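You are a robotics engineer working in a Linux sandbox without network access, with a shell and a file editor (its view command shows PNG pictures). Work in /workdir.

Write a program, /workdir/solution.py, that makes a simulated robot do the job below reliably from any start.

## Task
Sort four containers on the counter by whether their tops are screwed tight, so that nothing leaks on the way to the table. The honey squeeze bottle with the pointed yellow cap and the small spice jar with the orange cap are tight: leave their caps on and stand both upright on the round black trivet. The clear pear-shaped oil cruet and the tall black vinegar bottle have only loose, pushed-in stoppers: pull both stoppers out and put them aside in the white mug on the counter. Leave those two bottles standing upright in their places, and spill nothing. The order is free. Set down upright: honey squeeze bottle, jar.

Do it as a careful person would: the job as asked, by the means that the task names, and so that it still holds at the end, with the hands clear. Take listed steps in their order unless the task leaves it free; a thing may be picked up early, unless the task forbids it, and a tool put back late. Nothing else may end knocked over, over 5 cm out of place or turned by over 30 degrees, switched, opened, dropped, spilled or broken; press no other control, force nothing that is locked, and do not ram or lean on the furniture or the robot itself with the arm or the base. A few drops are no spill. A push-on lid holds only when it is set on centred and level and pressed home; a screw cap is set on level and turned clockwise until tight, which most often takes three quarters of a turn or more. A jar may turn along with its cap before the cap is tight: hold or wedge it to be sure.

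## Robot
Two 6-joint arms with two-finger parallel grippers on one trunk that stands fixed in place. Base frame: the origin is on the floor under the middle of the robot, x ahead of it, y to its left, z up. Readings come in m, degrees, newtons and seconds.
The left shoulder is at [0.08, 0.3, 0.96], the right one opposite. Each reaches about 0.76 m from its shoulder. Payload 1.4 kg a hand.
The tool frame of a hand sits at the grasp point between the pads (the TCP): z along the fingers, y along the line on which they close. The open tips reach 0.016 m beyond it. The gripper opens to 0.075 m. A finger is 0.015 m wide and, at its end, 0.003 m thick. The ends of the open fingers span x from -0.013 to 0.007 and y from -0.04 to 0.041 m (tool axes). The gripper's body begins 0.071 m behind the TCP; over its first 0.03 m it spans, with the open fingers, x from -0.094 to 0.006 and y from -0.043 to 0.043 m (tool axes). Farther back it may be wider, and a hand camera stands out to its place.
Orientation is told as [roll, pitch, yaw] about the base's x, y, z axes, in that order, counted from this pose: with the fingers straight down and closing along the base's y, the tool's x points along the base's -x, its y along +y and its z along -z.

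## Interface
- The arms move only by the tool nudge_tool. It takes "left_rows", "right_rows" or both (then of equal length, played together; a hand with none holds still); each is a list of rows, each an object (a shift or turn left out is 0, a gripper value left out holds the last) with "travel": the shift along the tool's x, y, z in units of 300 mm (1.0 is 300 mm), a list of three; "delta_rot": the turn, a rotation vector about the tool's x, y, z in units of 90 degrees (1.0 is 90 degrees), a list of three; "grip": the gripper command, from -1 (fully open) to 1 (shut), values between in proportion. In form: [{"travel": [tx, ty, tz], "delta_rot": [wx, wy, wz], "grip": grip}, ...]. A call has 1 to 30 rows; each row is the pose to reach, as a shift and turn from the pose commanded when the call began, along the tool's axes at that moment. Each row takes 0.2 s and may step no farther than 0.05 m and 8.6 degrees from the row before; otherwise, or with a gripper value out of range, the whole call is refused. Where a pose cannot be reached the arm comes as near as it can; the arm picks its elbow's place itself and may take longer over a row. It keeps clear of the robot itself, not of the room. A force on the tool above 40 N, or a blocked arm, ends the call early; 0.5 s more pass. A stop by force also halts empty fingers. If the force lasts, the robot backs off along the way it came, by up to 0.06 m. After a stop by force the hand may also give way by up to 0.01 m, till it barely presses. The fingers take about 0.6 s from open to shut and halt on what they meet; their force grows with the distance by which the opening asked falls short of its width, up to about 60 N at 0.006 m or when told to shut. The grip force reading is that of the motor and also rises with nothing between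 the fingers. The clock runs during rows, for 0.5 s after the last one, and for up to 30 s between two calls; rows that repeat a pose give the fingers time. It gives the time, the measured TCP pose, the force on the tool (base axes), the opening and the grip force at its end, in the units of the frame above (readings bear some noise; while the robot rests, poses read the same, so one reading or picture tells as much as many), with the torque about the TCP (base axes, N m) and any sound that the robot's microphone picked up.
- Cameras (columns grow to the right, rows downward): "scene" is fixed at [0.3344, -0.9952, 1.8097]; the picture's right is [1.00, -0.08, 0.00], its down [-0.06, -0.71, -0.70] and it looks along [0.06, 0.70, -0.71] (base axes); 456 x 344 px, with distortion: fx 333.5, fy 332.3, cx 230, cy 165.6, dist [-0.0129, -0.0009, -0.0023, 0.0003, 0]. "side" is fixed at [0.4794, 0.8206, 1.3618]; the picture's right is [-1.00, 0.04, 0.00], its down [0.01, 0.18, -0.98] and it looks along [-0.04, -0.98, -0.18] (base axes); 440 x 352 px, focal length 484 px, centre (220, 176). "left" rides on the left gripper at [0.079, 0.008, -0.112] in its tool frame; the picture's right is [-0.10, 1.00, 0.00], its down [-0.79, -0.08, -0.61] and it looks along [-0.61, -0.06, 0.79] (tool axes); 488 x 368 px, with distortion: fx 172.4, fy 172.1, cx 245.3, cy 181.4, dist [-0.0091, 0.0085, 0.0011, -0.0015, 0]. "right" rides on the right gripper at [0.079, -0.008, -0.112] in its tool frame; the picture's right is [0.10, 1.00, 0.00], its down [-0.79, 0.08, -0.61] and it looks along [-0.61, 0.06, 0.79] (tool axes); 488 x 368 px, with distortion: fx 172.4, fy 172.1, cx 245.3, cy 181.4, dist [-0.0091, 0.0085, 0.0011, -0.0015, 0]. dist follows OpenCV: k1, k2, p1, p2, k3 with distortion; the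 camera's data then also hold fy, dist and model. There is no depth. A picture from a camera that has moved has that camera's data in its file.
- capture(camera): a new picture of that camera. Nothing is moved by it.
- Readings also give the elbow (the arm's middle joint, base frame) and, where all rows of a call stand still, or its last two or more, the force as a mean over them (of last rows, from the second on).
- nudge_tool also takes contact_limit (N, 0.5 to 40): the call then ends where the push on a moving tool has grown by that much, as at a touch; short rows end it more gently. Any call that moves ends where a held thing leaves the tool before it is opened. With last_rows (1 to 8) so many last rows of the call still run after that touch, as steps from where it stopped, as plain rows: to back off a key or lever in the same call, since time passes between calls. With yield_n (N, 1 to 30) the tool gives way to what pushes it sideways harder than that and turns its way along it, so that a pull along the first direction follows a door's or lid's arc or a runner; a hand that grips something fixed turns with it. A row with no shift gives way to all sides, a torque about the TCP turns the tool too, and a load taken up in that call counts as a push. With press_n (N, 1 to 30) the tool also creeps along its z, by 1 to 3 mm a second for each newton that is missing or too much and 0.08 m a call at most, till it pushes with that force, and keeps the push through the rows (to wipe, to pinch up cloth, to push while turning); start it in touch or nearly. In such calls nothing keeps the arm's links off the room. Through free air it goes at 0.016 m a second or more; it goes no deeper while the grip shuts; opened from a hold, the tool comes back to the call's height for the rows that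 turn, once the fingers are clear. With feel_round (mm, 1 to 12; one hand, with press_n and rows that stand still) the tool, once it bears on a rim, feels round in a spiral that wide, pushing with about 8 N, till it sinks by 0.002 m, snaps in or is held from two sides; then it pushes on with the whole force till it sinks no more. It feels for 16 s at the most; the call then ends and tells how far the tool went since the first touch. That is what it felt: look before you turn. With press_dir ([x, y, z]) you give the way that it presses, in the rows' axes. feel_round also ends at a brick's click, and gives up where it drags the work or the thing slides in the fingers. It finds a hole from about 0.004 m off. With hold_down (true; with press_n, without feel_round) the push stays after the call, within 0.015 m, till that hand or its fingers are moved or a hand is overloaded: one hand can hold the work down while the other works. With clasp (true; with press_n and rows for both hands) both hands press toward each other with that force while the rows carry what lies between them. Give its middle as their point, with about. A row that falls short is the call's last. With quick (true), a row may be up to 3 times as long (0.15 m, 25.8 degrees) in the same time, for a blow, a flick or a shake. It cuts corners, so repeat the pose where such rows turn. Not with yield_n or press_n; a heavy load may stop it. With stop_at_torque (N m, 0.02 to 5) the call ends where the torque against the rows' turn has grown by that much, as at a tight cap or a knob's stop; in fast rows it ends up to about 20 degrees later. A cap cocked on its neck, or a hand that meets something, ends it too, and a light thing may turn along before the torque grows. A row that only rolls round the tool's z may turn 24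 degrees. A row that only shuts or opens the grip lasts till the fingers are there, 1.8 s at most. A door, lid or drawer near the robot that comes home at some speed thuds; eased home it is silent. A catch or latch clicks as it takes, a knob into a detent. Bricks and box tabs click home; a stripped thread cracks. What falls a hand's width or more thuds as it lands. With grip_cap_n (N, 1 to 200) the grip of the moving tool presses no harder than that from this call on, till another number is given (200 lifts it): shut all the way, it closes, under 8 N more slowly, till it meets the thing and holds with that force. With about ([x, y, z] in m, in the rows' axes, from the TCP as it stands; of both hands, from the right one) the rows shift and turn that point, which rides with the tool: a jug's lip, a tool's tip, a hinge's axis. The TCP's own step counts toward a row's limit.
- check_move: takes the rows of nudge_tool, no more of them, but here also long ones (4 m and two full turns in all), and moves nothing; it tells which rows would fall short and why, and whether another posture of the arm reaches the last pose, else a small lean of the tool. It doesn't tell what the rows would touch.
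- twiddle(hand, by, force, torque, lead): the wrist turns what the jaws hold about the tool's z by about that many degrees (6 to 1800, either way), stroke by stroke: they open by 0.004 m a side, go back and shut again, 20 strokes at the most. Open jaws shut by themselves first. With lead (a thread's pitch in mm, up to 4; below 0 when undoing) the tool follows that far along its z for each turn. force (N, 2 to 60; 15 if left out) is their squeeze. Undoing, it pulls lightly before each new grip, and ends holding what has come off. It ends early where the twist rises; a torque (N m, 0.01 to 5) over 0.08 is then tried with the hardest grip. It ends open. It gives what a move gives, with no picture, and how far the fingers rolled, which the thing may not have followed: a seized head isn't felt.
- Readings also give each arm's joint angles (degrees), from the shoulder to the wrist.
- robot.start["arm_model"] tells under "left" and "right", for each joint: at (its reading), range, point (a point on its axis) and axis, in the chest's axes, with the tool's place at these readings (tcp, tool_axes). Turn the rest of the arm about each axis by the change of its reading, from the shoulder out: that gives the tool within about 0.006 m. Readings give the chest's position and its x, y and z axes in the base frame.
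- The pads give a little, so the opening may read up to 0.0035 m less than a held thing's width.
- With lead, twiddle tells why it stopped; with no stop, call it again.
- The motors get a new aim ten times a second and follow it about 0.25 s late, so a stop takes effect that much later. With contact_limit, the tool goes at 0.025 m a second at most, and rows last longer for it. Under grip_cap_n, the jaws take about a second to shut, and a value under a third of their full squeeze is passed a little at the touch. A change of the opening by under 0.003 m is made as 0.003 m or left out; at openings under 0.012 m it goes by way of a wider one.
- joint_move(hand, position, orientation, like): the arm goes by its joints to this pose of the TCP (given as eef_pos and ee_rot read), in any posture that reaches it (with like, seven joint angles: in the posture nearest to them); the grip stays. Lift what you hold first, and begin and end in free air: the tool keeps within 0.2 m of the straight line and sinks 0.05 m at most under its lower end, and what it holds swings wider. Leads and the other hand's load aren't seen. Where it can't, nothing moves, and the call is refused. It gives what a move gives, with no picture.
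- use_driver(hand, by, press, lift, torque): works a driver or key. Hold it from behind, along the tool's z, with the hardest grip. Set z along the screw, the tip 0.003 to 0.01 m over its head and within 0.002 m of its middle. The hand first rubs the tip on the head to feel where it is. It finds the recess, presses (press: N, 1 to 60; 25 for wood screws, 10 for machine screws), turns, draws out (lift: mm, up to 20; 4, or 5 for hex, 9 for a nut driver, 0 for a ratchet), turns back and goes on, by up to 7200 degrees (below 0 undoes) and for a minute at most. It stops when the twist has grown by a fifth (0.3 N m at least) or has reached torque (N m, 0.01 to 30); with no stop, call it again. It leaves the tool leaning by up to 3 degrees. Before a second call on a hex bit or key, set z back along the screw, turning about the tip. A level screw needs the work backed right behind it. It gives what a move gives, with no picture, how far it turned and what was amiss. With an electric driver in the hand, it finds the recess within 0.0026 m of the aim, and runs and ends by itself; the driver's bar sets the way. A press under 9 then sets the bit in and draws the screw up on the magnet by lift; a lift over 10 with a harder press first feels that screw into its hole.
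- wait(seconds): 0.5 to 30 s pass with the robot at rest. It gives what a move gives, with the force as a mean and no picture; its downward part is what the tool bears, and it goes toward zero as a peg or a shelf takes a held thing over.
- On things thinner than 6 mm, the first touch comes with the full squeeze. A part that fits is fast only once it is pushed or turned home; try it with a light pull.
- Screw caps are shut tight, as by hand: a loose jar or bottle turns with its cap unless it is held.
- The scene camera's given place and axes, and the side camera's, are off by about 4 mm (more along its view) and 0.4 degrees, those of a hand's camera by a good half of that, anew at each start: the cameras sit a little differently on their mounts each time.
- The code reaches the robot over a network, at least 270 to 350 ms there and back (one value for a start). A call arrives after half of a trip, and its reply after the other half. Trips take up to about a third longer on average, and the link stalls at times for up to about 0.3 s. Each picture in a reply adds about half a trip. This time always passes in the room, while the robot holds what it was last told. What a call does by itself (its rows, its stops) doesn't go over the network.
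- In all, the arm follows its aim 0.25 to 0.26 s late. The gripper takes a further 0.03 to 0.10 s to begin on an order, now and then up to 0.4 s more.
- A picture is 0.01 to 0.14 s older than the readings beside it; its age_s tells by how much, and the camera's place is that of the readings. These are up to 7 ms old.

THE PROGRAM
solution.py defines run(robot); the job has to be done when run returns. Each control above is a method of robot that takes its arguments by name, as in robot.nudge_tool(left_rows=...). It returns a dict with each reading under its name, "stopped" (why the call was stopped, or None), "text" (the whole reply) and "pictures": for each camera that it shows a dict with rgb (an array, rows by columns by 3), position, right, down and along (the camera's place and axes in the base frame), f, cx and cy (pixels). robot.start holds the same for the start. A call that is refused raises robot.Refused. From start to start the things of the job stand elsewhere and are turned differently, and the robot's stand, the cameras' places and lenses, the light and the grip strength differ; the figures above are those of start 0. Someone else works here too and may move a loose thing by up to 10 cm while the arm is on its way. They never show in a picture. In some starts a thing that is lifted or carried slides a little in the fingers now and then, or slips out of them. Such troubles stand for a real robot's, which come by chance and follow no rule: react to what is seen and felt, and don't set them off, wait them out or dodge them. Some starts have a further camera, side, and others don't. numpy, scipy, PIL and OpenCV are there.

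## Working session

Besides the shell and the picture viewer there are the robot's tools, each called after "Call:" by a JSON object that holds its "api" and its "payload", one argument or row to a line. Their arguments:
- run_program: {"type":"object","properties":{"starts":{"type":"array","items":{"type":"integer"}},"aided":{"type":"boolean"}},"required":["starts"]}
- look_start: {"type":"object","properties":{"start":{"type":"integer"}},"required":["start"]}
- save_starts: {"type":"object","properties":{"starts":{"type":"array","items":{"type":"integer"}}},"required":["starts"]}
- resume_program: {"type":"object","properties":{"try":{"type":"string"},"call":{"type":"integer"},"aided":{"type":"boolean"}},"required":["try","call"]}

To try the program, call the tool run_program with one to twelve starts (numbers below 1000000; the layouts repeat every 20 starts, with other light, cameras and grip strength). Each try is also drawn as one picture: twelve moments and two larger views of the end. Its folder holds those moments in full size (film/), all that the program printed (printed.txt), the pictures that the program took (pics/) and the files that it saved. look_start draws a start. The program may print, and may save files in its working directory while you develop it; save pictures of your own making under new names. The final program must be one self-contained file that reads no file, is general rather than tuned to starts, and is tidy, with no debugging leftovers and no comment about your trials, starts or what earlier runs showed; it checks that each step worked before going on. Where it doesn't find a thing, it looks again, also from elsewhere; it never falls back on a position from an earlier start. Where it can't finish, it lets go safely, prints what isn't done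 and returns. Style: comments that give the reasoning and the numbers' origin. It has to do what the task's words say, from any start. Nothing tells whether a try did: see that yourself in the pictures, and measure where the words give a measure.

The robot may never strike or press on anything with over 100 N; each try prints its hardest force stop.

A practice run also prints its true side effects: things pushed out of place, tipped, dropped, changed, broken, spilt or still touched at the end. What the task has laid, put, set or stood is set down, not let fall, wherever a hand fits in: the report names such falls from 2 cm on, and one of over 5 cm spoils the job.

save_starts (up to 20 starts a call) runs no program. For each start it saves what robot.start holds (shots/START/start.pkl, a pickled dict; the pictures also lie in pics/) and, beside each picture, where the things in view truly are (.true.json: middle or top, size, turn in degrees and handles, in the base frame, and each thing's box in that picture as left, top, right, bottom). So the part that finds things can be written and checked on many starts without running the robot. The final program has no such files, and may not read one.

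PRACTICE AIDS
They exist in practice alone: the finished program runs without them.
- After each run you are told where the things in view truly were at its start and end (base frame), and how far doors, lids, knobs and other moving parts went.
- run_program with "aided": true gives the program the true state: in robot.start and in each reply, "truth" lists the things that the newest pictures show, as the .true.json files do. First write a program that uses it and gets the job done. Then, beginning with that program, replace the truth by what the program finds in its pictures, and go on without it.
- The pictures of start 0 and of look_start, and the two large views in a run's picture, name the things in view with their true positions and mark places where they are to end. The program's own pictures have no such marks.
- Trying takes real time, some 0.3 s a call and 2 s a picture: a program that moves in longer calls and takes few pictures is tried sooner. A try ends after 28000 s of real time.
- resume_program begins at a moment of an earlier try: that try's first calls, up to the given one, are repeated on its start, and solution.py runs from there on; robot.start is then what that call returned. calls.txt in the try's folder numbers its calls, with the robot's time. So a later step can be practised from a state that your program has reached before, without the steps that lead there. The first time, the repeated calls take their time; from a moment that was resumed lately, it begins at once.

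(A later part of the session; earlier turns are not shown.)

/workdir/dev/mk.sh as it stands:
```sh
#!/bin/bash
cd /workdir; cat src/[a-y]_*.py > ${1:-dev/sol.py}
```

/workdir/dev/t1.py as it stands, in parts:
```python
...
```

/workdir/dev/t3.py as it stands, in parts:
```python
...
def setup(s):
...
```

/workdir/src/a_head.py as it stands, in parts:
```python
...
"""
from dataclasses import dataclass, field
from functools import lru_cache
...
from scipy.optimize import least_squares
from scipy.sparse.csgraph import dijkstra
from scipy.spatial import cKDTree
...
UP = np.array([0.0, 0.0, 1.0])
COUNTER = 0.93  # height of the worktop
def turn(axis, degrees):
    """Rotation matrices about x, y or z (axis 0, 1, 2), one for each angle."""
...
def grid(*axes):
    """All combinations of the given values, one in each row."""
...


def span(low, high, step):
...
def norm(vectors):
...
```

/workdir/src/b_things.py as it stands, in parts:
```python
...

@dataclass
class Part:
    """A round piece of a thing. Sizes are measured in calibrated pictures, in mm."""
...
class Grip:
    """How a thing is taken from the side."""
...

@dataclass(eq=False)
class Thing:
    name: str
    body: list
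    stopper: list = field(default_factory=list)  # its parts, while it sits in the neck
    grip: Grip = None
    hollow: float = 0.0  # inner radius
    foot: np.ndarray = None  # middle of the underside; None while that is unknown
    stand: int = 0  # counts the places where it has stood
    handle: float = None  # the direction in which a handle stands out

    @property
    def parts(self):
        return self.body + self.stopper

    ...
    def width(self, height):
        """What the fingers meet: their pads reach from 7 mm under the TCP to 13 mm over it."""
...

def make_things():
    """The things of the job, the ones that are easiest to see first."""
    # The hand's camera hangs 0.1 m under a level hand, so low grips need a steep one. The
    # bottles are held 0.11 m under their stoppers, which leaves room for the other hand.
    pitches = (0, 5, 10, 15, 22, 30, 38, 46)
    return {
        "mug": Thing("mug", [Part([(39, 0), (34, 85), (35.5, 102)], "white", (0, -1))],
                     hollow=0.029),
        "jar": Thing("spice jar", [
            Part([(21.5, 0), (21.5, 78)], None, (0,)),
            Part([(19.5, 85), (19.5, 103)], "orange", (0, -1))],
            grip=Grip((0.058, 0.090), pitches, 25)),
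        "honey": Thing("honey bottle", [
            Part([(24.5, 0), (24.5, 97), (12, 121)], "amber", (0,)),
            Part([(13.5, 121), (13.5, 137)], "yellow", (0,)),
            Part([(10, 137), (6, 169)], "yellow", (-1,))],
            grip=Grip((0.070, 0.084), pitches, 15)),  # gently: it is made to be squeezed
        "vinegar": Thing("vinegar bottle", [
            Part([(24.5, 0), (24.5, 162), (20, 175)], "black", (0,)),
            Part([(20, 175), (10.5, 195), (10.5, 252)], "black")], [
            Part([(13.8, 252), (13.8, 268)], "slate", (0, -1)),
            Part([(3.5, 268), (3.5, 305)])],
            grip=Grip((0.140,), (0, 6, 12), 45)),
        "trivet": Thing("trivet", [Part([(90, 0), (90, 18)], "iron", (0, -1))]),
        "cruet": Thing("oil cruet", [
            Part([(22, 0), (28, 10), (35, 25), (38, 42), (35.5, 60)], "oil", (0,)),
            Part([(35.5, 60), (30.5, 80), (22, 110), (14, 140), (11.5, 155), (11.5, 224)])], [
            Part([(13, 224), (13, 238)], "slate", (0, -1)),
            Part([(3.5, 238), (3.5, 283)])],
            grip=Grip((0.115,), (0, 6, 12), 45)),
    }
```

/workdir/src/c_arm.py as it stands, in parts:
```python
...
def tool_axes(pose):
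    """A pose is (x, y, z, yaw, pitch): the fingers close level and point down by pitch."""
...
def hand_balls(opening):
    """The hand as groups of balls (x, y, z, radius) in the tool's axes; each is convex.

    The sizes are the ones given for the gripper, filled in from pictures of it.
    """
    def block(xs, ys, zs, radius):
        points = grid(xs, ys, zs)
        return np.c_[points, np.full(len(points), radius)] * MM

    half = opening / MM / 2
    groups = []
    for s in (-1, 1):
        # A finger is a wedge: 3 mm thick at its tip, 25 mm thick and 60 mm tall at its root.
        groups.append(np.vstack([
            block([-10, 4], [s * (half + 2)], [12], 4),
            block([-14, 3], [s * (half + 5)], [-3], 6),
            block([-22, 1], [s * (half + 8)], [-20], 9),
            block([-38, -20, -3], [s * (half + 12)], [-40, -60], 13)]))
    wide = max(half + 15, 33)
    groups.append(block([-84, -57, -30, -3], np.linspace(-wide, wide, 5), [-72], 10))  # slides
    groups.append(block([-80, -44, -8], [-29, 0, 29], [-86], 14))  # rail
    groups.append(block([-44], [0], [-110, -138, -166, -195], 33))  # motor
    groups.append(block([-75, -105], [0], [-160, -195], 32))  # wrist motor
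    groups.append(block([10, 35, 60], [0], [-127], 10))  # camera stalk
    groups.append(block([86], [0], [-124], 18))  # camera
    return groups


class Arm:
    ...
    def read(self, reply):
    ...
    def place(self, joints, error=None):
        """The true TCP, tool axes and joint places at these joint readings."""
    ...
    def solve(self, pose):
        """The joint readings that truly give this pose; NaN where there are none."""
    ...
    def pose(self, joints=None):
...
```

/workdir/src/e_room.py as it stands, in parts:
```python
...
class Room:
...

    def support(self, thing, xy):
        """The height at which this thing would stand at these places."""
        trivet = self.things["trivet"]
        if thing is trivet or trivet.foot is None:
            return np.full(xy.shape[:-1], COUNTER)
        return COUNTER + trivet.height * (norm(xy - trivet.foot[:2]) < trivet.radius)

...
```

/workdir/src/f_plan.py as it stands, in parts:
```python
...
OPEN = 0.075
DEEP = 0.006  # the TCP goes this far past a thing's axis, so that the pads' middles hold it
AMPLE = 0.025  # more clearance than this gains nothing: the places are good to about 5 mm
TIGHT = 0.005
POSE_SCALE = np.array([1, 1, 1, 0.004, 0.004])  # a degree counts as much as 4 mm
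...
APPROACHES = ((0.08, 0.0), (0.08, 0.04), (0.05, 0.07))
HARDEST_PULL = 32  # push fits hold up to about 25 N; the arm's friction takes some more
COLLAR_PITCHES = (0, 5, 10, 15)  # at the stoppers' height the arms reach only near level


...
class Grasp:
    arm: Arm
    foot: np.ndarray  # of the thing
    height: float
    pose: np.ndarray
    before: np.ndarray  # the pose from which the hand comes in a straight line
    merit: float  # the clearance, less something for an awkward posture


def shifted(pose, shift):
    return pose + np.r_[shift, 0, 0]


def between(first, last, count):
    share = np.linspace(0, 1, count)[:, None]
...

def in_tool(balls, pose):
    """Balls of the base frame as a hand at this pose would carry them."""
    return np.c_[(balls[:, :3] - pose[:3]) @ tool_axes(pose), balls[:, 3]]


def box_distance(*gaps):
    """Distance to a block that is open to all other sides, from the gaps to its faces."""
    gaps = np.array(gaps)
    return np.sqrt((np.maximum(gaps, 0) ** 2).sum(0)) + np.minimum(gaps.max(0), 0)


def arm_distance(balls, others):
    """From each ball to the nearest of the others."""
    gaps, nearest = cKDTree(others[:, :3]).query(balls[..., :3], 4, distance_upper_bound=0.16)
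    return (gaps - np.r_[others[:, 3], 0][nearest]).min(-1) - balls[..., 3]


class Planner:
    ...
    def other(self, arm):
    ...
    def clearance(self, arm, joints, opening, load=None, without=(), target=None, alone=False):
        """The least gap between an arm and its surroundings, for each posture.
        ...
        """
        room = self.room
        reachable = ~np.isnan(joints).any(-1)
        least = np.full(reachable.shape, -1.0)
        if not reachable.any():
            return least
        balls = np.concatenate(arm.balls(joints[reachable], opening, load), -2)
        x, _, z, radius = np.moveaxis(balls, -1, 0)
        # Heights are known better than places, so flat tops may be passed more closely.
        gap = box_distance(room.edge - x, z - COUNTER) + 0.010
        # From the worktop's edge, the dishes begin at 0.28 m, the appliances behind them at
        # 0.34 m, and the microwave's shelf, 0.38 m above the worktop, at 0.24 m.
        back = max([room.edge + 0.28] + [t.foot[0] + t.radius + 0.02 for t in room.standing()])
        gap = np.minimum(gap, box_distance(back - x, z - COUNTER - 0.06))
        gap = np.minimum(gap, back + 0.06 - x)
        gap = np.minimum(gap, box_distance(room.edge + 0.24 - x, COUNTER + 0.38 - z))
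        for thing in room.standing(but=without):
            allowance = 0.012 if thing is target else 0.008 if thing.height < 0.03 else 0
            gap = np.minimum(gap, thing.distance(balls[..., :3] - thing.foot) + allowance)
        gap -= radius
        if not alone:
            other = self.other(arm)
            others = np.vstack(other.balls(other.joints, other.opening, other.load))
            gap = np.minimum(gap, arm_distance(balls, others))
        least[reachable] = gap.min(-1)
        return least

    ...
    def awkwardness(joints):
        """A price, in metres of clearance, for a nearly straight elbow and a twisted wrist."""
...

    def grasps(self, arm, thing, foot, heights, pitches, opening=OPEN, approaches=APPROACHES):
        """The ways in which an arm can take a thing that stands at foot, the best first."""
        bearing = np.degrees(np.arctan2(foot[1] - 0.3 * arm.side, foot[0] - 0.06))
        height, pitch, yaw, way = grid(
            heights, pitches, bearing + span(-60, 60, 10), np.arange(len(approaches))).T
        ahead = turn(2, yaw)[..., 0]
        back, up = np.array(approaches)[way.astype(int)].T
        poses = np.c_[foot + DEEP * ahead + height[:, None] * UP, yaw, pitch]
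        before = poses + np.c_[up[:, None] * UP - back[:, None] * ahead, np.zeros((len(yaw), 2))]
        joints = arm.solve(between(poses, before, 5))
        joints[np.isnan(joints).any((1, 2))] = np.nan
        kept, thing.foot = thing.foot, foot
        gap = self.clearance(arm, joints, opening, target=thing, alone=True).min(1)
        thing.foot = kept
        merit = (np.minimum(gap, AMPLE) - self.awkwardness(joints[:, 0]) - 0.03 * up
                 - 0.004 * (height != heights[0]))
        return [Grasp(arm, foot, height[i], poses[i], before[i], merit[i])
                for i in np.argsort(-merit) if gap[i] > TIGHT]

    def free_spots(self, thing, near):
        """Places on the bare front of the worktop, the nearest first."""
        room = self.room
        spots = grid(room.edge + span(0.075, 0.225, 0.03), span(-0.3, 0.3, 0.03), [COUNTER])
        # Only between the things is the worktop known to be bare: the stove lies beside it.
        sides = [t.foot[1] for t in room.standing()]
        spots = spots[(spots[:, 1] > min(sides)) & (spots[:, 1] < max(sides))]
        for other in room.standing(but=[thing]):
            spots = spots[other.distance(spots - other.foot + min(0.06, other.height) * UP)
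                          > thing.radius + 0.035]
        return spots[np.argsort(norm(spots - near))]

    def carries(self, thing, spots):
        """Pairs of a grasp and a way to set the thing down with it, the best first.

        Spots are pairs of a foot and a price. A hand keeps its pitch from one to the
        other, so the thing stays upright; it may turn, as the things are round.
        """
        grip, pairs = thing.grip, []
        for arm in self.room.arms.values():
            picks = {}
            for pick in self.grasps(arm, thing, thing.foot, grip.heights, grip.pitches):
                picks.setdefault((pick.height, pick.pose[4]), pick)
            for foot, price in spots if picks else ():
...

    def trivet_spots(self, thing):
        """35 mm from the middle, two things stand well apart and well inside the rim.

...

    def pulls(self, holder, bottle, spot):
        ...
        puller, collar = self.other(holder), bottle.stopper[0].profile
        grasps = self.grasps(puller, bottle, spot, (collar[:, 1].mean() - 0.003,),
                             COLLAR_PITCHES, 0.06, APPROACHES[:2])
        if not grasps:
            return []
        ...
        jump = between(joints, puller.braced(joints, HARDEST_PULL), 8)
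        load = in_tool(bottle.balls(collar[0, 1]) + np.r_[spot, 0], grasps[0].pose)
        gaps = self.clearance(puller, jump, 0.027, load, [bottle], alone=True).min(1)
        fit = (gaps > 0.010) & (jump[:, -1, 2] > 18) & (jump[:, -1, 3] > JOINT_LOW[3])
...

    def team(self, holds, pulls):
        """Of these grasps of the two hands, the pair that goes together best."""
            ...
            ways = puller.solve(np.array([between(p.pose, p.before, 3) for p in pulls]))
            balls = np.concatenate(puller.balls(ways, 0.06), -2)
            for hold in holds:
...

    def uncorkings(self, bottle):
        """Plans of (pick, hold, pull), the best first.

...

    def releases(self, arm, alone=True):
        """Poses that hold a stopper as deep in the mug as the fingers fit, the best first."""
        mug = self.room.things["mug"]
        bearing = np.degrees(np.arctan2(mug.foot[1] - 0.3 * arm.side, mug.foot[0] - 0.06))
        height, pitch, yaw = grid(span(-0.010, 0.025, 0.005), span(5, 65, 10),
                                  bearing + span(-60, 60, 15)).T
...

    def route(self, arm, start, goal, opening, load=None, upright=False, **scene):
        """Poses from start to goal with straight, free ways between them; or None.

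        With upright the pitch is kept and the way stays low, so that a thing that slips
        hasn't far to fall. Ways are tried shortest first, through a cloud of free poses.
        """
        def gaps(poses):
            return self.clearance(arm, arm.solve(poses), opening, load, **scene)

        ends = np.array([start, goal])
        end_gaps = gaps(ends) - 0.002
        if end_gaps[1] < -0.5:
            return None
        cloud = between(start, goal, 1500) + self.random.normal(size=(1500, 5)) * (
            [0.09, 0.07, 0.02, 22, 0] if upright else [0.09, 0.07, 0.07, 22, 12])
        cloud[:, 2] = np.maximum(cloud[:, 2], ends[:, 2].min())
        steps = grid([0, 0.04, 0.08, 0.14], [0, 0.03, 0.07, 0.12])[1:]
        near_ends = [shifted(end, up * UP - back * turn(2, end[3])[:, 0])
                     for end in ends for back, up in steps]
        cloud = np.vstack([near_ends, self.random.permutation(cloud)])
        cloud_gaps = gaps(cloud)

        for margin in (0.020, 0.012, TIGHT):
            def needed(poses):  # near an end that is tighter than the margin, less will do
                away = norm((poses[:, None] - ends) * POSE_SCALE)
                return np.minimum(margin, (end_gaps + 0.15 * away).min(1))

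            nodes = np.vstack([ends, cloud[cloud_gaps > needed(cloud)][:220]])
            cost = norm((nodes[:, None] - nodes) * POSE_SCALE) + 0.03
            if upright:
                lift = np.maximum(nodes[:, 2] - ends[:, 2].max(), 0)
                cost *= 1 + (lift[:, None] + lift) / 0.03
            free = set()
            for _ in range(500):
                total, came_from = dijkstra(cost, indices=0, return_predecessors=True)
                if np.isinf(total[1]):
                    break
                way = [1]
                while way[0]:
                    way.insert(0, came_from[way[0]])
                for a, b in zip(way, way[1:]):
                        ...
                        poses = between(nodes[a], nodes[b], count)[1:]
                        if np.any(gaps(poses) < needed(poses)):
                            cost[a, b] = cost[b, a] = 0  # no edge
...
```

```bash
cd /workdir; python - <<'E'
s=open('/workdir/src/f_plan.py').read()
a=s.index('    def grasps(self'); b=s.index('    def free_spots')
s=s[:a]+'''    def grasps(self, arm, thing, foot, holds, opening=OPEN, approaches=APPROACHES):
        """The ways in which an arm can take a thing that stands at foot, the best first.

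        Holds are rows of (height, depth, pitch, price). Without approaches the hand
        is taken to hold the thing already.
        """
        bearing = np.degrees(np.arctan2(foot[1] - 0.3 * arm.side, foot[0] - 0.06))
        which, yaw = grid(np.arange(len(holds)), bearing + span(-60, 60, 7.5)).T
        holds = np.array(holds)[which.astype(int)]
        height, depth, pitch, price = holds.T
        ahead = turn(2, yaw)[..., 0]
        poses = np.c_[foot + depth[:, None] * ahead + height[:, None] * UP, yaw, pitch]
        scene = {"target": thing} if approaches else {"without": [thing]}
        with self.room.supposing(thing, foot):
            joints = arm.solve(poses)
            gap = self.clearance(arm, joints, opening, alone=True, **scene)
            price = price + self.awkwardness(joints)
            order = np.argsort(price - np.minimum(gap, AMPLE))
            order = order[gap[order] > TIGHT][:120]
            back, up = np.array(approaches or [(0, 0)]).T[..., None, None]
            before = shifted(poses[order], up * UP - back * ahead[order])
            way = arm.solve(between(poses[order], before, 5)[..., 1:, :])
            gaps = self.clearance(arm, way, opening, alone=True, **scene).min(-1)
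        merits = np.minimum(np.minimum(gaps, gap[order]), AMPLE) - price[order] - 0.03 * up[..., 0]
        merits[gaps < TIGHT] = -1
        found = [Grasp(arm, foot, tuple(holds[i]), poses[i], before[best, n], merits[best, n])
                 for n, (i, best) in enumerate(zip(order, merits.argmax(0))) if merits[best, n] > -1]
        return sorted(found, key=lambda grasp: -grasp.merit)

    def picks(self, arm, thing, count):
        """The best grasp for each of the best few holds of a thing."""
        picks = {}
        for pick in self.grasps(arm, thing, thing.foot, thing.holds):
            picks.setdefault(pick.hold, pick)
        return dict(list(picks.items())[:count])

'''+s[b:]
a=s.index('        grip, pairs = thing.grip, []'); b=s.index('    def trivet_spots')
s=s[:a]+'''        pairs = []
        for arm in self.room.arms.values():
            picks = self.picks(arm, thing, 8)
            for foot, price in spots if picks else ():
                puts = self.grasps(arm, thing, foot, list(picks), 2 * thing.radius + 0.02)
                for put in {put.hold: put for put in reversed(puts)}.values():
                    merits = picks[put.hold].merit, put.merit
                    pairs.append((min(merits) + 0.3 * max(merits) - price, picks[put.hold], put))
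        return [pair[1:] for pair in sorted(pairs, key=lambda pair: -pair[0])]

    def carry_route(self, thing, pick, put):
        """The way of a lifted thing, just clear of the worktop and of where it is put."""
        height = max(pick.foot[2], put.foot[2]) + LIFT
        start, goal = (shifted(g.pose, (height - g.foot[2]) * UP) for g in (pick, put))
        return self.route(pick.arm, start, goal, thing.width(pick.hold[0]), pick.load(thing),
                          upright=True, without=[thing])

    def first_with_route(self, thing, plans):
        """The first of some plans whose carry has a way; a low way is worth looking on for."""
        fallback = None
        for plan in plans[:2] + plans[2::4][:5]:
            if plan[0] is plan[1]:
                return plan
            way = self.carry_route(thing, *plan[:2])
            if way is not None and np.ptp(way[:, 2]) < 0.012:
                return plan
            fallback = fallback or (plan if way is not None else None)
        return fallback

    def delivery(self, thing):
        """A pick and a put that bring a thing to the trivet; or None."""
        return self.first_with_route(thing, self.carries(thing, self.trivet_spots(thing)))

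    def relay(self, thing):
        """A pick and a put that bring a thing to where it can be delivered from; or None."""
        trivet = self.room.things["trivet"]
        spots = self.free_spots(thing, 0.7 * thing.foot + 0.3 * trivet.foot)
        for spot in spots[::3][:8]:
            plan = self.first_with_route(thing, self.carries(thing, [(spot, 0)]))
            with self.room.supposing(thing, spot):
                onward = plan and self.delivery(thing)
            if onward and onward[0].merit > 0.008:
                return plan
        return None

'''+s[b:]
s=s.replace('''        grasps = self.grasps(puller, bottle, spot, (collar[:, 1].mean() - 0.003,),
                             COLLAR_PITCHES, 0.06, APPROACHES[:2])
''','''        # The pads' middles lie 3 mm above the TCP. At this height the arms reach only near level.
        holds = grid([collar[:, 1].mean() - 0.003], [0.005], [0, 5, 10, 15], [0])
        grasps = self.grasps(puller, bottle, spot, holds, AROUND_STOPPER, APPROACHES[:2])
''').replace('''        load = in_tool(bottle.balls(collar[0, 1]) + np.r_[spot, 0], grasps[0].pose)
''','''        load = grasps[0].load(bottle, collar[0, 1])
''').replace("puller.balls(ways, 0.06)","puller.balls(ways, AROUND_STOPPER)")
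a=s.index('    def uncorkings'); b=s.index('    def releases')
s=s[:a]+'''    def uncorking(self, bottle):
        """A plan of (pick, hold, pull) for a bottle's stopper; or None.

        Where only one arm reaches a bottle, it brings the bottle to a spot that both
        reach: pick is its grasp at the bottle's place, hold the same grasp at the spot.
        """
        plans = []
        holders = [arm for arm in self.room.arms.values() if len(self.releases(self.other(arm)))]
        for holder in holders:
            grasps = self.grasps(holder, bottle, bottle.foot, bottle.holds)
            here = self.team(grasps[:40], self.pulls(holder, bottle, bottle.foot))
            if here:
                plans.append((here[0], here[1], here[1], here[2]))
        for holder in holders:
            picks = self.picks(holder, bottle, 4)
            for spot in self.free_spots(bottle, bottle.foot) if picks else ():
                price = 0.008 + 0.04 * norm(spot - bottle.foot)
                better = [plan for plan in plans if plan[0] > AMPLE - 0.005 - price]
                if len(better) > 8 or any(plan[1] is plan[2] for plan in better):
                    break
                pulls = self.pulls(holder, bottle, spot)
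                holds = pulls and self.grasps(holder, bottle, spot, list(picks), 0.05, ())
                there = self.team(holds[:20], pulls)
                if there:
                    pick = picks[there[1].hold]
                    plans.append((min(there[0], pick.merit) - price, pick, there[1], there[2]))
        plans.sort(key=lambda plan: -plan[0])
        return self.first_with_route(bottle, [plan[1:] for plan in plans])

'''+s[b:]
a=s.index('        height, pitch, yaw = grid(span(-0.010'); b=s.index('    def route')
s=s[:a]+'''        height, pitch, yaw = grid(span(0.005, 0.025, 0.005), span(5, 45, 10),
                                  bearing + span(-60, 60, 15)).T
        # In a steep hand the spout leans forward, so the collar stays short of the middle.
        short = 0.008 * np.sin(np.radians(pitch))[:, None] * turn(2, yaw)[..., 0]
        poses = np.c_[mug.foot + (mug.height + height[:, None]) * UP - short, yaw, pitch]
        joints = arm.solve(between(poses, shifted(poses, 0.04 * UP), 3))
        gap = self.clearance(arm, joints, 0.036, target=mug, alone=alone).min(1)
        merit = np.minimum(gap, AMPLE) - 1.1 * height - self.awkwardness(joints[:, 0])
        order = np.argsort(-merit)
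        return poses[order[gap[order] > 0.015]]

'''+s[b:]
s=s.replace('''Poses that hold a stopper as deep in the mug as the fingers fit, the best first.''','''Poses that hold a stopper in the mug's mouth, which is too narrow for the hand.''')
s=s.replace('''DEEP = 0.006  # the TCP goes this far past a thing's axis, so that the pads' middles hold it
''','''AROUND_STOPPER = 0.06
LIFT = 0.013  # enough for the arm's play; what slips from so low stays upright
''').replace('''COLLAR_PITCHES = (0, 5, 10, 15)  # at the stoppers' height the arms reach only near level
''','')
s=s.replace('''    height: float
    pose: np.ndarray''','''    hold: tuple
    pose: np.ndarray''').replace('''less something for an awkward posture

''','''less something for an awkward posture

    def load(self, thing, low=0.0):
        """The balls of the thing, from a height upward, in the axes of the tool."""
        balls = thing.balls(low)
        return np.c_[(balls[:, :3] + self.foot - self.pose[:3]) @ tool_axes(self.pose), balls[:, 3]]

''')
a=s.index('def in_tool'); b=s.index('def box_distance'); s=s[:a]+s[b:]
s=s.replace("    return pose + np.r_[shift, 0, 0]","    return pose + shift @ np.eye(3, 5)")
s=s.replace('''        cloud = between(start, goal, 1500) + self.random.normal(size=(1500, 5)) * (
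            [0.09, 0.07, 0.02, 22, 0] if upright else [0.09, 0.07, 0.07, 22, 12])
        cloud[:, 2] = np.maximum(cloud[:, 2], ends[:, 2].min())
''','''        scatter = self.random.normal(size=(1500, 5)) * [0.09, 0.07, 0.07, 22, 12]
        if upright:
            scatter[:, 4] = 0
            scatter[:, 2] = np.maximum(scatter[:, 2] - 0.02, 0) * 1.5
        cloud = between(start, goal, 1500) + scatter
        cloud[:, 2] = np.maximum(cloud[:, 2], ends[:, 2].min())
''').replace('''            if upright:
                lift = np.maximum(nodes[:, 2] - ends[:, 2].max(), 0)
                cost *= 1 + (lift[:, None] + lift) / 0.03
''','''            if load is not None:  # what slips should land on the worktop, and from low down
                risk = np.maximum(self.room.edge + 0.05 - nodes[:, 0], 0)
                risk += upright * np.maximum(nodes[:, 2] - ends[:, 2].max(), 0)
                cost *= 1 + (risk[:, None] + risk) / 0.03
''').replace('''        scatter = self.random''','''        direct = between(start, goal, int(norm((goal - start) * POSE_SCALE) / 0.012) + 3)
        if np.all(gaps(direct) >= needed(direct, 0.020)):
            return ends
        scatter = self.random''').replace('''            def needed(poses):  # near an end that is tighter than the margin, less will do
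                away = norm((poses[:, None] - ends) * POSE_SCALE)
                return np.minimum(margin, (end_gaps + 0.15 * away).min(1))

''','').replace('''        ends = np.array([start, goal])
''','''        def needed(poses, margin):  # near an end that is tighter than the margin, less will do
            away = norm((poses[:, None] - ends) * POSE_SCALE)
            return np.minimum(margin, (end_gaps + 0.15 * away).min(1))

        ends = np.array([start, goal])
''').replace("needed(cloud)]","needed(cloud, margin)]").replace("< needed(poses))","< needed(poses, margin))")
s=s.replace('''        # Heights are known better than places, so flat tops may be passed more closely.
        gap = box_distance(room.edge - x, z - COUNTER) + 0.010
''','''        # Heights are known better than places, so flat tops may be passed more closely.
        gap = 2 * box_distance(room.edge - x, z - COUNTER) + radius * (1 - 2) 
''')
s=s.replace("gap = 2 * box_distance(room.edge - x, z - COUNTER) + radius * (1 - 2) ","gap = 2 * box_distance(room.edge - x, z - COUNTER) - radius")
s=s.replace('''            allowance = 0.012 if thing is target else 0.008 if thing.height < 0.03 else 0
            gap = np.minimum(gap, thing.distance(balls[..., :3] - thing.foot) + allowance)
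''','''            distance = thing.distance(balls[..., :3] - thing.foot)
            if thing.height < 0.03:
                distance = 2 * distance - radius
            gap = np.minimum(gap, distance + 0.012 * (thing is target))
''')
open('/workdir/src/f_plan.py','w').write(s)

s=open('/workdir/src/b_things.py').read()
a=s.index('@dataclass\nclass Grip'); b=s.index('@dataclass(eq=False)'); s=s[:a]+s[b:]
s=s.replace("    grip: Grip = None\n","    holds: np.ndarray = None  # see side_holds\n    squeeze: float = 0.0\n")
a=s.index('    # The hand\'s camera hangs'); b=s.index('    return {\n        "mug"')
s=s[:a]+'''    # The hand's camera hangs 0.1 m under a level hand, so a low grip needs a steep hand,
    # which doesn't reach as far. The bottles are held 0.11 m under their stoppers, which
    # leaves room for the other hand.
    any_pitch, level = (0, 5, 10, 15, 22, 30, 38, 46), (0, 6, 12)
'''+s[b:]
s=s.replace("grip=Grip((0.058, 0.090), pitches, 25)),","holds=side_holds((0.058, 0.090, 0.097), any_pitch), squeeze=25),")
s=s.replace("grip=Grip((0.070, 0.084), pitches, 15)),  # gently: it is made to be squeezed","holds=side_holds((0.070, 0.086, 0.126), any_pitch), squeeze=15),  # it is soft")
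s=s.replace("grip=Grip((0.140,), (0, 6, 12), 45)),","holds=side_holds((0.140,), level), squeeze=45),")
s=s.replace("grip=Grip((0.115,), (0, 6, 12), 45)),","holds=side_holds((0.115,), level), squeeze=45),")
s=s.replace('''def make_things''','''def side_holds(heights, pitches):
    """Rows of (height of the TCP, how far it goes past the axis, pitch, price).

    The price is in metres of clearance: the first height and a deep grip hold best, and
    the fingertips serve only for what is out of reach otherwise.
    """
    holds = grid(heights, (0.006, -0.001, -0.007), pitches)
    return np.c_[holds, 0.15 * (holds[:, 0] - heights[0]) + 0.8 * (0.006 - holds[:, 1])]


def make_things''')
open('/workdir/src/b_things.py','w').write(s)
s=open('/workdir/src/e_room.py').read()
s=s.replace('''    def support(self''','''    @contextmanager
    def supposing(self, thing, foot):
        """Lets a plan see a thing at another place."""
        kept, thing.foot = thing.foot, foot
        try:
            yield
        finally:
            thing.foot = kept

    def support(self''')
open('/workdir/src/e_room.py','w').write(s)
s=open('/workdir/src/a_head.py').read()
s=s.replace("from dataclasses","from contextlib import contextmanager\nfrom dataclasses")
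open('/workdir/src/a_head.py','w').write(s)
s=open('/workdir/src/c_arm.py').read()
s=s.replace("[-124], 18))","[-124], 15))")
open('/workdir/src/c_arm.py','w').write(s)
s=open('/workdir/dev/t3.py').read()
s=s[:s.index('def G(')]+'''
def G(g): return f'{g.arm.name[0]} h{g.hold[0]*1000:.0f}/{g.hold[1]*1000:.0f} y{g.pose[3]:.0f} p{g.pose[4]:.0f} m{g.merit*1000:.0f}'
def L(r): return 'NONE' if r is None else f'{len(r)}/{np.ptp(r[:,2])*1000:.0f}'
if __name__=='__main__':
  for s in [int(x) for x in sys.argv[1:]] or range(20):
    room,pl,arms=setup(s); line=f'{s}'; t0=time.time()
    for k in ('vinegar','cruet'):
        th=room.things[k]; C=pl.uncorking(th)
        if not C: line+=f' | {k} NO'; continue
        a,b,c=C; r2=pl.carry_route(th,a,b)
        line+=f' | {k[:3]} {G(a)} > {norm(a.foot-b.foot)*100:.0f}cm y{b.pose[3]:.0f} + y{c.pose[3]:.0f} p{c.pose[4]:.0f} m{c.merit*1000:.0f} {L(r2)}'; th.stopper=[]
    print(line,round(time.time()-t0,1)); line='  '; t0=time.time()
    for k in ('honey','jar'):
        th=room.things[k]; C=pl.delivery(th)
        if not C:
            C=pl.relay(th)
            if not C: line+=f' | {k} NO'; continue
            a,b=C; line+=f' | relay {G(a)} {L(pl.carry_route(th,a,b))}'; room.put(th,b.foot); C=pl.delivery(th)
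        a,b=C; line+=f' | {k} {G(a)} > m{b.merit*1000:.0f} {L(pl.carry_route(th,a,b))}'; room.put(th,b.foot)
    print(line,round(time.time()-t0,1))
'''
open('/workdir/dev/t3.py','w').write(s)
E
dev/mk.sh; python dev/t3.py
```

```text
0 | vin l h140/6 y-51 p0 m24 > 0cm y-51 + y44 p15 m24 2/0 | cru l h115/6 y-43 p0 m24 > 0cm y-43 + y61 p5 m24 2/0 0.8
   | honey r h86/6 y50 p30 m20 > m19 2/0 | jar r h58/6 y65 p46 m14 > m20 3/0 1.8
1 | vin r h140/6 y30 p0 m23 > 0cm y30 + y-55 p15 m23 2/0 | cruet NO 20.8
   | honey r h70/6 y21 p22 m24 > m21 2/0 | jar l h97/6 y-20 p10 m10 > m10 NONE 22.0
2 | vinegar NO | cruet NO 0.4
   | honey l h126/6 y22 p5 m12 > m17 2/0 | jar l h97/6 y43 p5 m-2 > m14 3/0 1.5
3 | vin r h140/6 y37 p0 m24 > 0cm y37 + y-59 p15 m24 2/0 | cru l h115/6 y-3 p0 m25 > 10cm y-34 + y65 p5 m24 2/0 5.1
   | honey r h70/6 y11 p22 m22 > m21 2/0 | jar r h58/6 y-21 p46 m22 > m20 4/0 7.7
4 | vin l h140/6 y-41 p0 m24 > 0cm y-41 + y56 p15 m24 2/0 | cru l h115/6 y-28 p0 m25 > 0cm y-28 + y67 p15 m24 2/0 1.7
   | honey r h70/6 y8 p22 m24 > m21 2/0 | jar r h97/6 y53 p22 m18 > m16 3/0 1.6
5 | vin l h140/6 y-20 p0 m24 > 0cm y-20 + y73 p10 m24 2/0 | cru l h115/6 y-2 p0 m25 > 10cm y-51 + y59 p0 m21 2/0 1.6
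   | honey r h86/6 y21 p30 m16 > m19 2/0 | jar r h58/6 y21 p38 m19 > m20 2/0 10.3
6 | vin r h140/6 y51 p0 m23 > 0cm y51 + y-43 p15 m25 2/0 | cru l h115/6 y-61 p0 m23 > 0cm y-61 + y29 p15 m24 2/0 1.6
   | honey r h70/6 y26 p22 m22 > m21 2/0 | jar r h97/6 y67 p10 m17 > m16 3/0 1.6
7 | vin r h140/6 y44 p0 m24 > 0cm y44 + y-45 p15 m24 2/0 | cru r h115/6 y58 p0 m25 > 0cm y58 + y-35 p15 m24 2/0 1.3
   | honey r h86/6 y-12 p30 m18 > m19 4/0 | jar r h97/6 y58 p10 m18 > m16 4/0 8.9
8 | vin r h140/6 y61 p0 m23 > 0cm y61 + y-31 p5 m25 2/0 | cru l h115/6 y-7 p0 m25 > 13cm y-37 + y68 p0 m24 2/0 2.0
   | honey r h126/6 y34 p22 m15 > m17 2/0 | jar r h58/6 y12 p30 m25 > m20 3/0 1.5
9 | vinegar NO | cru l h115/6 y4 p0 m25 > 17cm y-33 + y62 p0 m21 3/0 38.0
   | honey r h126/6 y41 p5 m16 > m17 2/0 | jar l h97/6 y19 p5 m1 > m12 3/0 1.9
10 | vin l h140/6 y-38 p0 m24 > 0cm y-38 + y52 p15 m24 2/0 | cru r h115/6 y58 p0 m24 > 0cm y58 + y-37 p15 m24 2/0 1.5
   | honey r h86/6 y56 p22 m19 > m19 2/0 | jar r h97/6 y38 p22 m18 > m16 3/0 1.4
11 | vin r h140/6 y38 p0 m22 > 0cm y38 + y-51 p0 m22 2/0 | cru l h115/6 y6 p0 m25 > 24cm y-42 + y61 p0 m24 2/0 0.7
   | honey r h126/6 y28 p0 m16 > m17 2/0 | jar r h97/6 y35 p5 m-5 > m16 2/0 0.9
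12 | vin r h140/6 y35 p0 m24 > 0cm y35 + y-55 p15 m24 2/0 | cru l h115/6 y-5 p0 m25 > 13cm y-37 + y69 p0 m24 2/0 2.0
   | honey r h126/6 y64 p15 m15 > m17 2/0 | jar r h97/6 y42 p46 m16 > m16 2/0 1.0
13 | vinegar NO | cruet NO 104.3
   | honey r h70/6 y35 p22 m24 > m21 2/0 | relay l h97/6 y45 p22 m8 2/0 | jar r h58/6 y35 p22 m19 > m20 3/0 2.9
14 | vin l h140/6 y-29 p0 m24 > 0cm y-29 + y63 p5 m24 2/0 | cru l h115/6 y6 p0 m25 > 18cm y-27 + y58 p10 m22 2/0 2.9
   | honey r h86/6 y0 p22 m22 > m19 2/0 | jar r h90/6 y36 p30 m18 > m16 3/0 2.7
15 | vin l h140/6 y-25 p0 m17 > 0cm y-25 + y52 p0 m21 2/0 | cru r h115/6 y23 p0 m23 > 0cm y23 + y-61 p10 m23 2/0 0.8
   | honey r h70/6 y16 p22 m24 > m21 2/0 | jar r h58/6 y1 p22 m18 > m20 3/0 1.6
16 | vin l h140/6 y-26 p0 m24 > 0cm y-26 + y69 p10 m24 2/0 | cru l h115/6 y1 p0 m25 > 26cm y-67 + y39 p0 m24 2/0 1.7
   | honey r h126/6 y43 p30 m14 > m17 2/0 | jar r h58/6 y2 p38 m22 > m20 3/0 12.8
17 | vin r h140/6 y49 p0 m24 > 0cm y49 + y-45 p15 m24 2/0 | cruet NO 38.5
   | honey r h126/6 y-12 p0 m3 > m17 2/0 | relay l h97/-1 y-14 p5 m-5 2/0 | jar r h58/6 y22 p30 m22 > m20 2/0 104.1
18 | vin r h140/6 y29 p0 m20 > 0cm y29 + y-55 p10 m23 2/0 | cruet NO 49.9
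   | honey r h70/6 y35 p22 m24 > m21 2/0 | jar r h97/6 y60 p15 m-7 > m16 2/0 0.9
19 | vin l h140/6 y-38 p0 m24 > 0cm y-38 + y57 p5 m24 2/0 | cru r h115/-1 y42 p0 m14 > 0cm y42 + y-55 p10 m23 2/0 0.9
   | honey r h86/6 y10 p30 m21 > m19 2/0 | jar r h58/6 y58 p46 m24 > m20 2/0 1.1
```

```bash
cd /workdir; python - <<'E'
s=open('/workdir/src/f_plan.py').read()
a=s.index('    def route(self')
s=s[:a]+'''    def route(self, arm, start, goal, opening, load=None, upright=False, **scene):
        """Poses from start to goal with straight, free ways between them; or None.

        The cheapest way is sought through a cloud of poses, and then straightened. With
        upright the pitch is kept and height is dear, so what slips hasn't far to fall.
        """
        ends = np.array([start, goal])
        end_gaps = self.clearance(arm, arm.solve(ends), opening, load, **scene) - 0.002

        def toll(poses):  # the price of a metre of way
            gap = self.clearance(arm, arm.solve(poses), opening, load, **scene)
            price = 1 + (np.maximum(AMPLE - gap, 0) / 0.007) ** 2
            if load is not None:
                price += np.maximum(self.room.edge + 0.03 - poses[:, 0], 0) / 0.01
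                price += upright * np.maximum(poses[:, 2] - ends[:, 2].max(), 0) / 0.01
            # Near an end that is tight itself, it is enough that the gap widens.
            away = norm((poses[:, None] - ends) * POSE_SCALE)
            return np.where(gap > np.minimum(0.008, (end_gaps + 0.1 * away).min(1)), price, np.inf)

        def fare(a, b):
            length = norm((a - b) * POSE_SCALE)
            return 0.03 + length * toll(between(a, b, int(length / 0.012) + 3)).mean()

        if end_gaps.min() < -0.5:
            return None
        if fare(start, goal) < 0.04 + 1.3 * norm((start - goal) * POSE_SCALE):
            return ends
        low = ends.min(0) - [0.17, 0.10, 0.2 if upright else 0, 30, 0]
        high = ends.max(0) + [0.07, 0.10, 0.14, 30, 0 if upright else 10]
        cloud = self.random.uniform(low, high, (4000, 5))
        near_ends = np.repeat(ends, 300, 0) + (cloud[:600] - cloud[600:1200]) * 0.25
        steps = grid([0, 0.03, 0.06, 0.10], [0, 0.03, 0.06, 0.10])[1:]
        backed_off = [shifted(end, up * UP - back * turn(2, end[3])[:, 0])
                      for end in ends for back, up in steps]
        nodes = np.vstack([ends, backed_off, near_ends, cloud])
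        nodes[2:, 2] = np.maximum(nodes[2:, 2], ends[:, 2].min())
        tolls = toll(nodes)
        nodes, tolls = nodes[tolls < np.inf], tolls[tolls < np.inf]
        scaled = nodes * POSE_SCALE
        lengths, near = cKDTree(scaled).query(scaled, min(21, len(nodes)))
        a, b = np.repeat(np.arange(len(nodes)), near.shape[1]), near.ravel()
        graph = csr_matrix((lengths.ravel() * (tolls[a] + tolls[b]) / 2 + 0.003, (a, b)))
        graph = graph.maximum(graph.T)
        fares = {}
        for _ in range(150):
            total, came_from = dijkstra(graph, indices=0, return_predecessors=True)
            if np.isinf(total[1]):
                break
            way = [1]
            while way[0]:
                way.insert(0, came_from[way[0]])
            for a, b in zip(way, way[1:]):
                if (a, b) not in fares:
                    fares[a, b] = fare(nodes[a], nodes[b])
                    if np.isinf(fares[a, b]):
                        graph[a, b] = graph[b, a] = np.inf
            if all(fares[leg] < np.inf for leg in zip(way, way[1:])):
                best = [(0, [start])]
                for node in nodes[way[1:]]:
                    best.append(min(((cost + fare(poses[-1], node), poses + [node])
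                                     for cost, poses in best), key=lambda way: way[0]))
                return np.array(best[-1][1])
        return None


'''
s=s.replace('''    gaps, nearest = cKDTree(others[:, :3]).query(balls[..., :3], 4, distance_upper_bound=0.16)
    return (gaps - np.r_[others[:, 3], 0][nearest]).min(-1) - balls[..., 3]
''','''    gaps, nearest = cKDTree(others[:, :3]).query(balls[..., :3], 3, distance_upper_bound=0.14)
    return (gaps - np.r_[others[:, 3], 0][nearest]).min(-1) - balls[..., 3]
''')
s=s.replace("room.edge + span(0.075, 0.225, 0.03), span(-0.3, 0.3, 0.03)","room.edge + span(0.055, 0.23, 0.025), span(-0.35, 0.35, 0.025)")
s=s.replace("> thing.radius + 0.035]","> thing.radius + 0.025]")
s=s.replace("[0.005], [0, 5, 10, 15], [0])\n","[0.005], span(-16, 16, 8), [0])\n        holds[:, 3] = 0.0003 * np.maximum(-holds[:, 2], 0)\n")
s=s.replace("# The pads' middles lie 3 mm above the TCP. At this height the arms reach only near level.","# The pads' middles lie 3 mm above the TCP. At this height an arm reaches farthest\n        # with its fingers pointing a little up, but then its camera sees less of the bottle.")
open('/workdir/src/f_plan.py','w').write(s)
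s=open('/workdir/src/a_head.py').read()
s=s.replace("from scipy.sparse.csgraph","from scipy.sparse import csr_matrix\nfrom scipy.sparse.csgraph")
open('/workdir/src/a_head.py','w').write(s)
E
dev/mk.sh; python dev/t3.py 1 2 9 13 17 18 5 7
```

```text
1 | vin r h140/6 y30 p0 m23 > 0cm y30 + y-55 p16 m23 2/0 | cru l h115/6 y13 p0 m25 > 45cm y-23 + y67 p16 m24 6/0 4.8
   | honey r h70/6 y21 p22 m24 > m21 2/0 | jar l h90/6 y-20 p10 m11 > m10 5/0 2.3
2 | vin l h140/6 y-3 p0 m24 > 15cm y-70 + y38 p-8 m23 5/0 | cru l h115/6 y13 p0 m25 > 22cm y-39 + y64 p0 m22 2/0 2.3
   | honey l h126/6 y22 p5 m12 > m17 2/0 | jar l h97/6 y43 p5 m-2 > m14 3/0 1.7
9 | vin l h140/6 y-8 p0 m24 > 13cm y-31 + y69 p0 m24 2/0 | cru l h115/6 y4 p0 m25 > 19cm y-28 + y78 p-8 m21 3/0 5.4
   | honey r h126/6 y41 p5 m16 > m17 2/0 | jar l h97/6 y19 p5 m1 > m12 3/0 2.2
13 | vin l h140/6 y-0 p0 m17 > 23cm y-36 + y58 p8 m24 7/68 | cru l h115/6 y9 p0 m25 > 27cm y-24 + y64 p16 m24 6/12 12.2
   | honey r h70/6 y35 p22 m24 > m21 2/0 | relay l h97/6 y45 p22 m8 2/0 | jar r h58/6 y33 p22 m19 > m20 3/0 3.7
17 | vin r h140/6 y49 p0 m24 > 0cm y49 + y-45 p16 m24 2/0 | cru l h115/6 y-2 p0 m25 > 24cm y-34 + y65 p8 m24 5/0 4.9
   | honey r h126/-1 y-12 p0 m-1 > m11 6/0 | relay l h97/-7 y-14 p5 m-6 2/0 | jar r h90/6 y-4 p10 m17 > m13 5/0 7.7
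18 | vin r h140/6 y29 p0 m20 > 0cm y29 + y-55 p8 m23 2/0 | cru l h115/6 y8 p0 m25 > 14cm y-29 + y73 p-16 m15 2/0 2.4
   | honey r h70/6 y35 p22 m24 > m21 2/0 | jar NO 1.4
5 | vin l h140/6 y-20 p0 m24 > 0cm y-20 + y73 p8 m24 2/0 | cru l h115/6 y-2 p0 m25 > 10cm y-66 + y42 p-8 m23 2/0 2.7
   | honey r h86/6 y21 p30 m16 > m19 2/0 | jar r h58/6 y21 p30 m22 > m20 5/0 3.1
7 | vin r h140/6 y44 p0 m24 > 0cm y44 + y-45 p16 m24 2/0 | cru r h115/6 y58 p0 m25 > 0cm y58 + y-35 p16 m24 2/0 1.3
   | honey r h86/6 y-12 p30 m18 > m19 5/0 | jar r h97/6 y58 p10 m18 > m16 4/0 4.2
```

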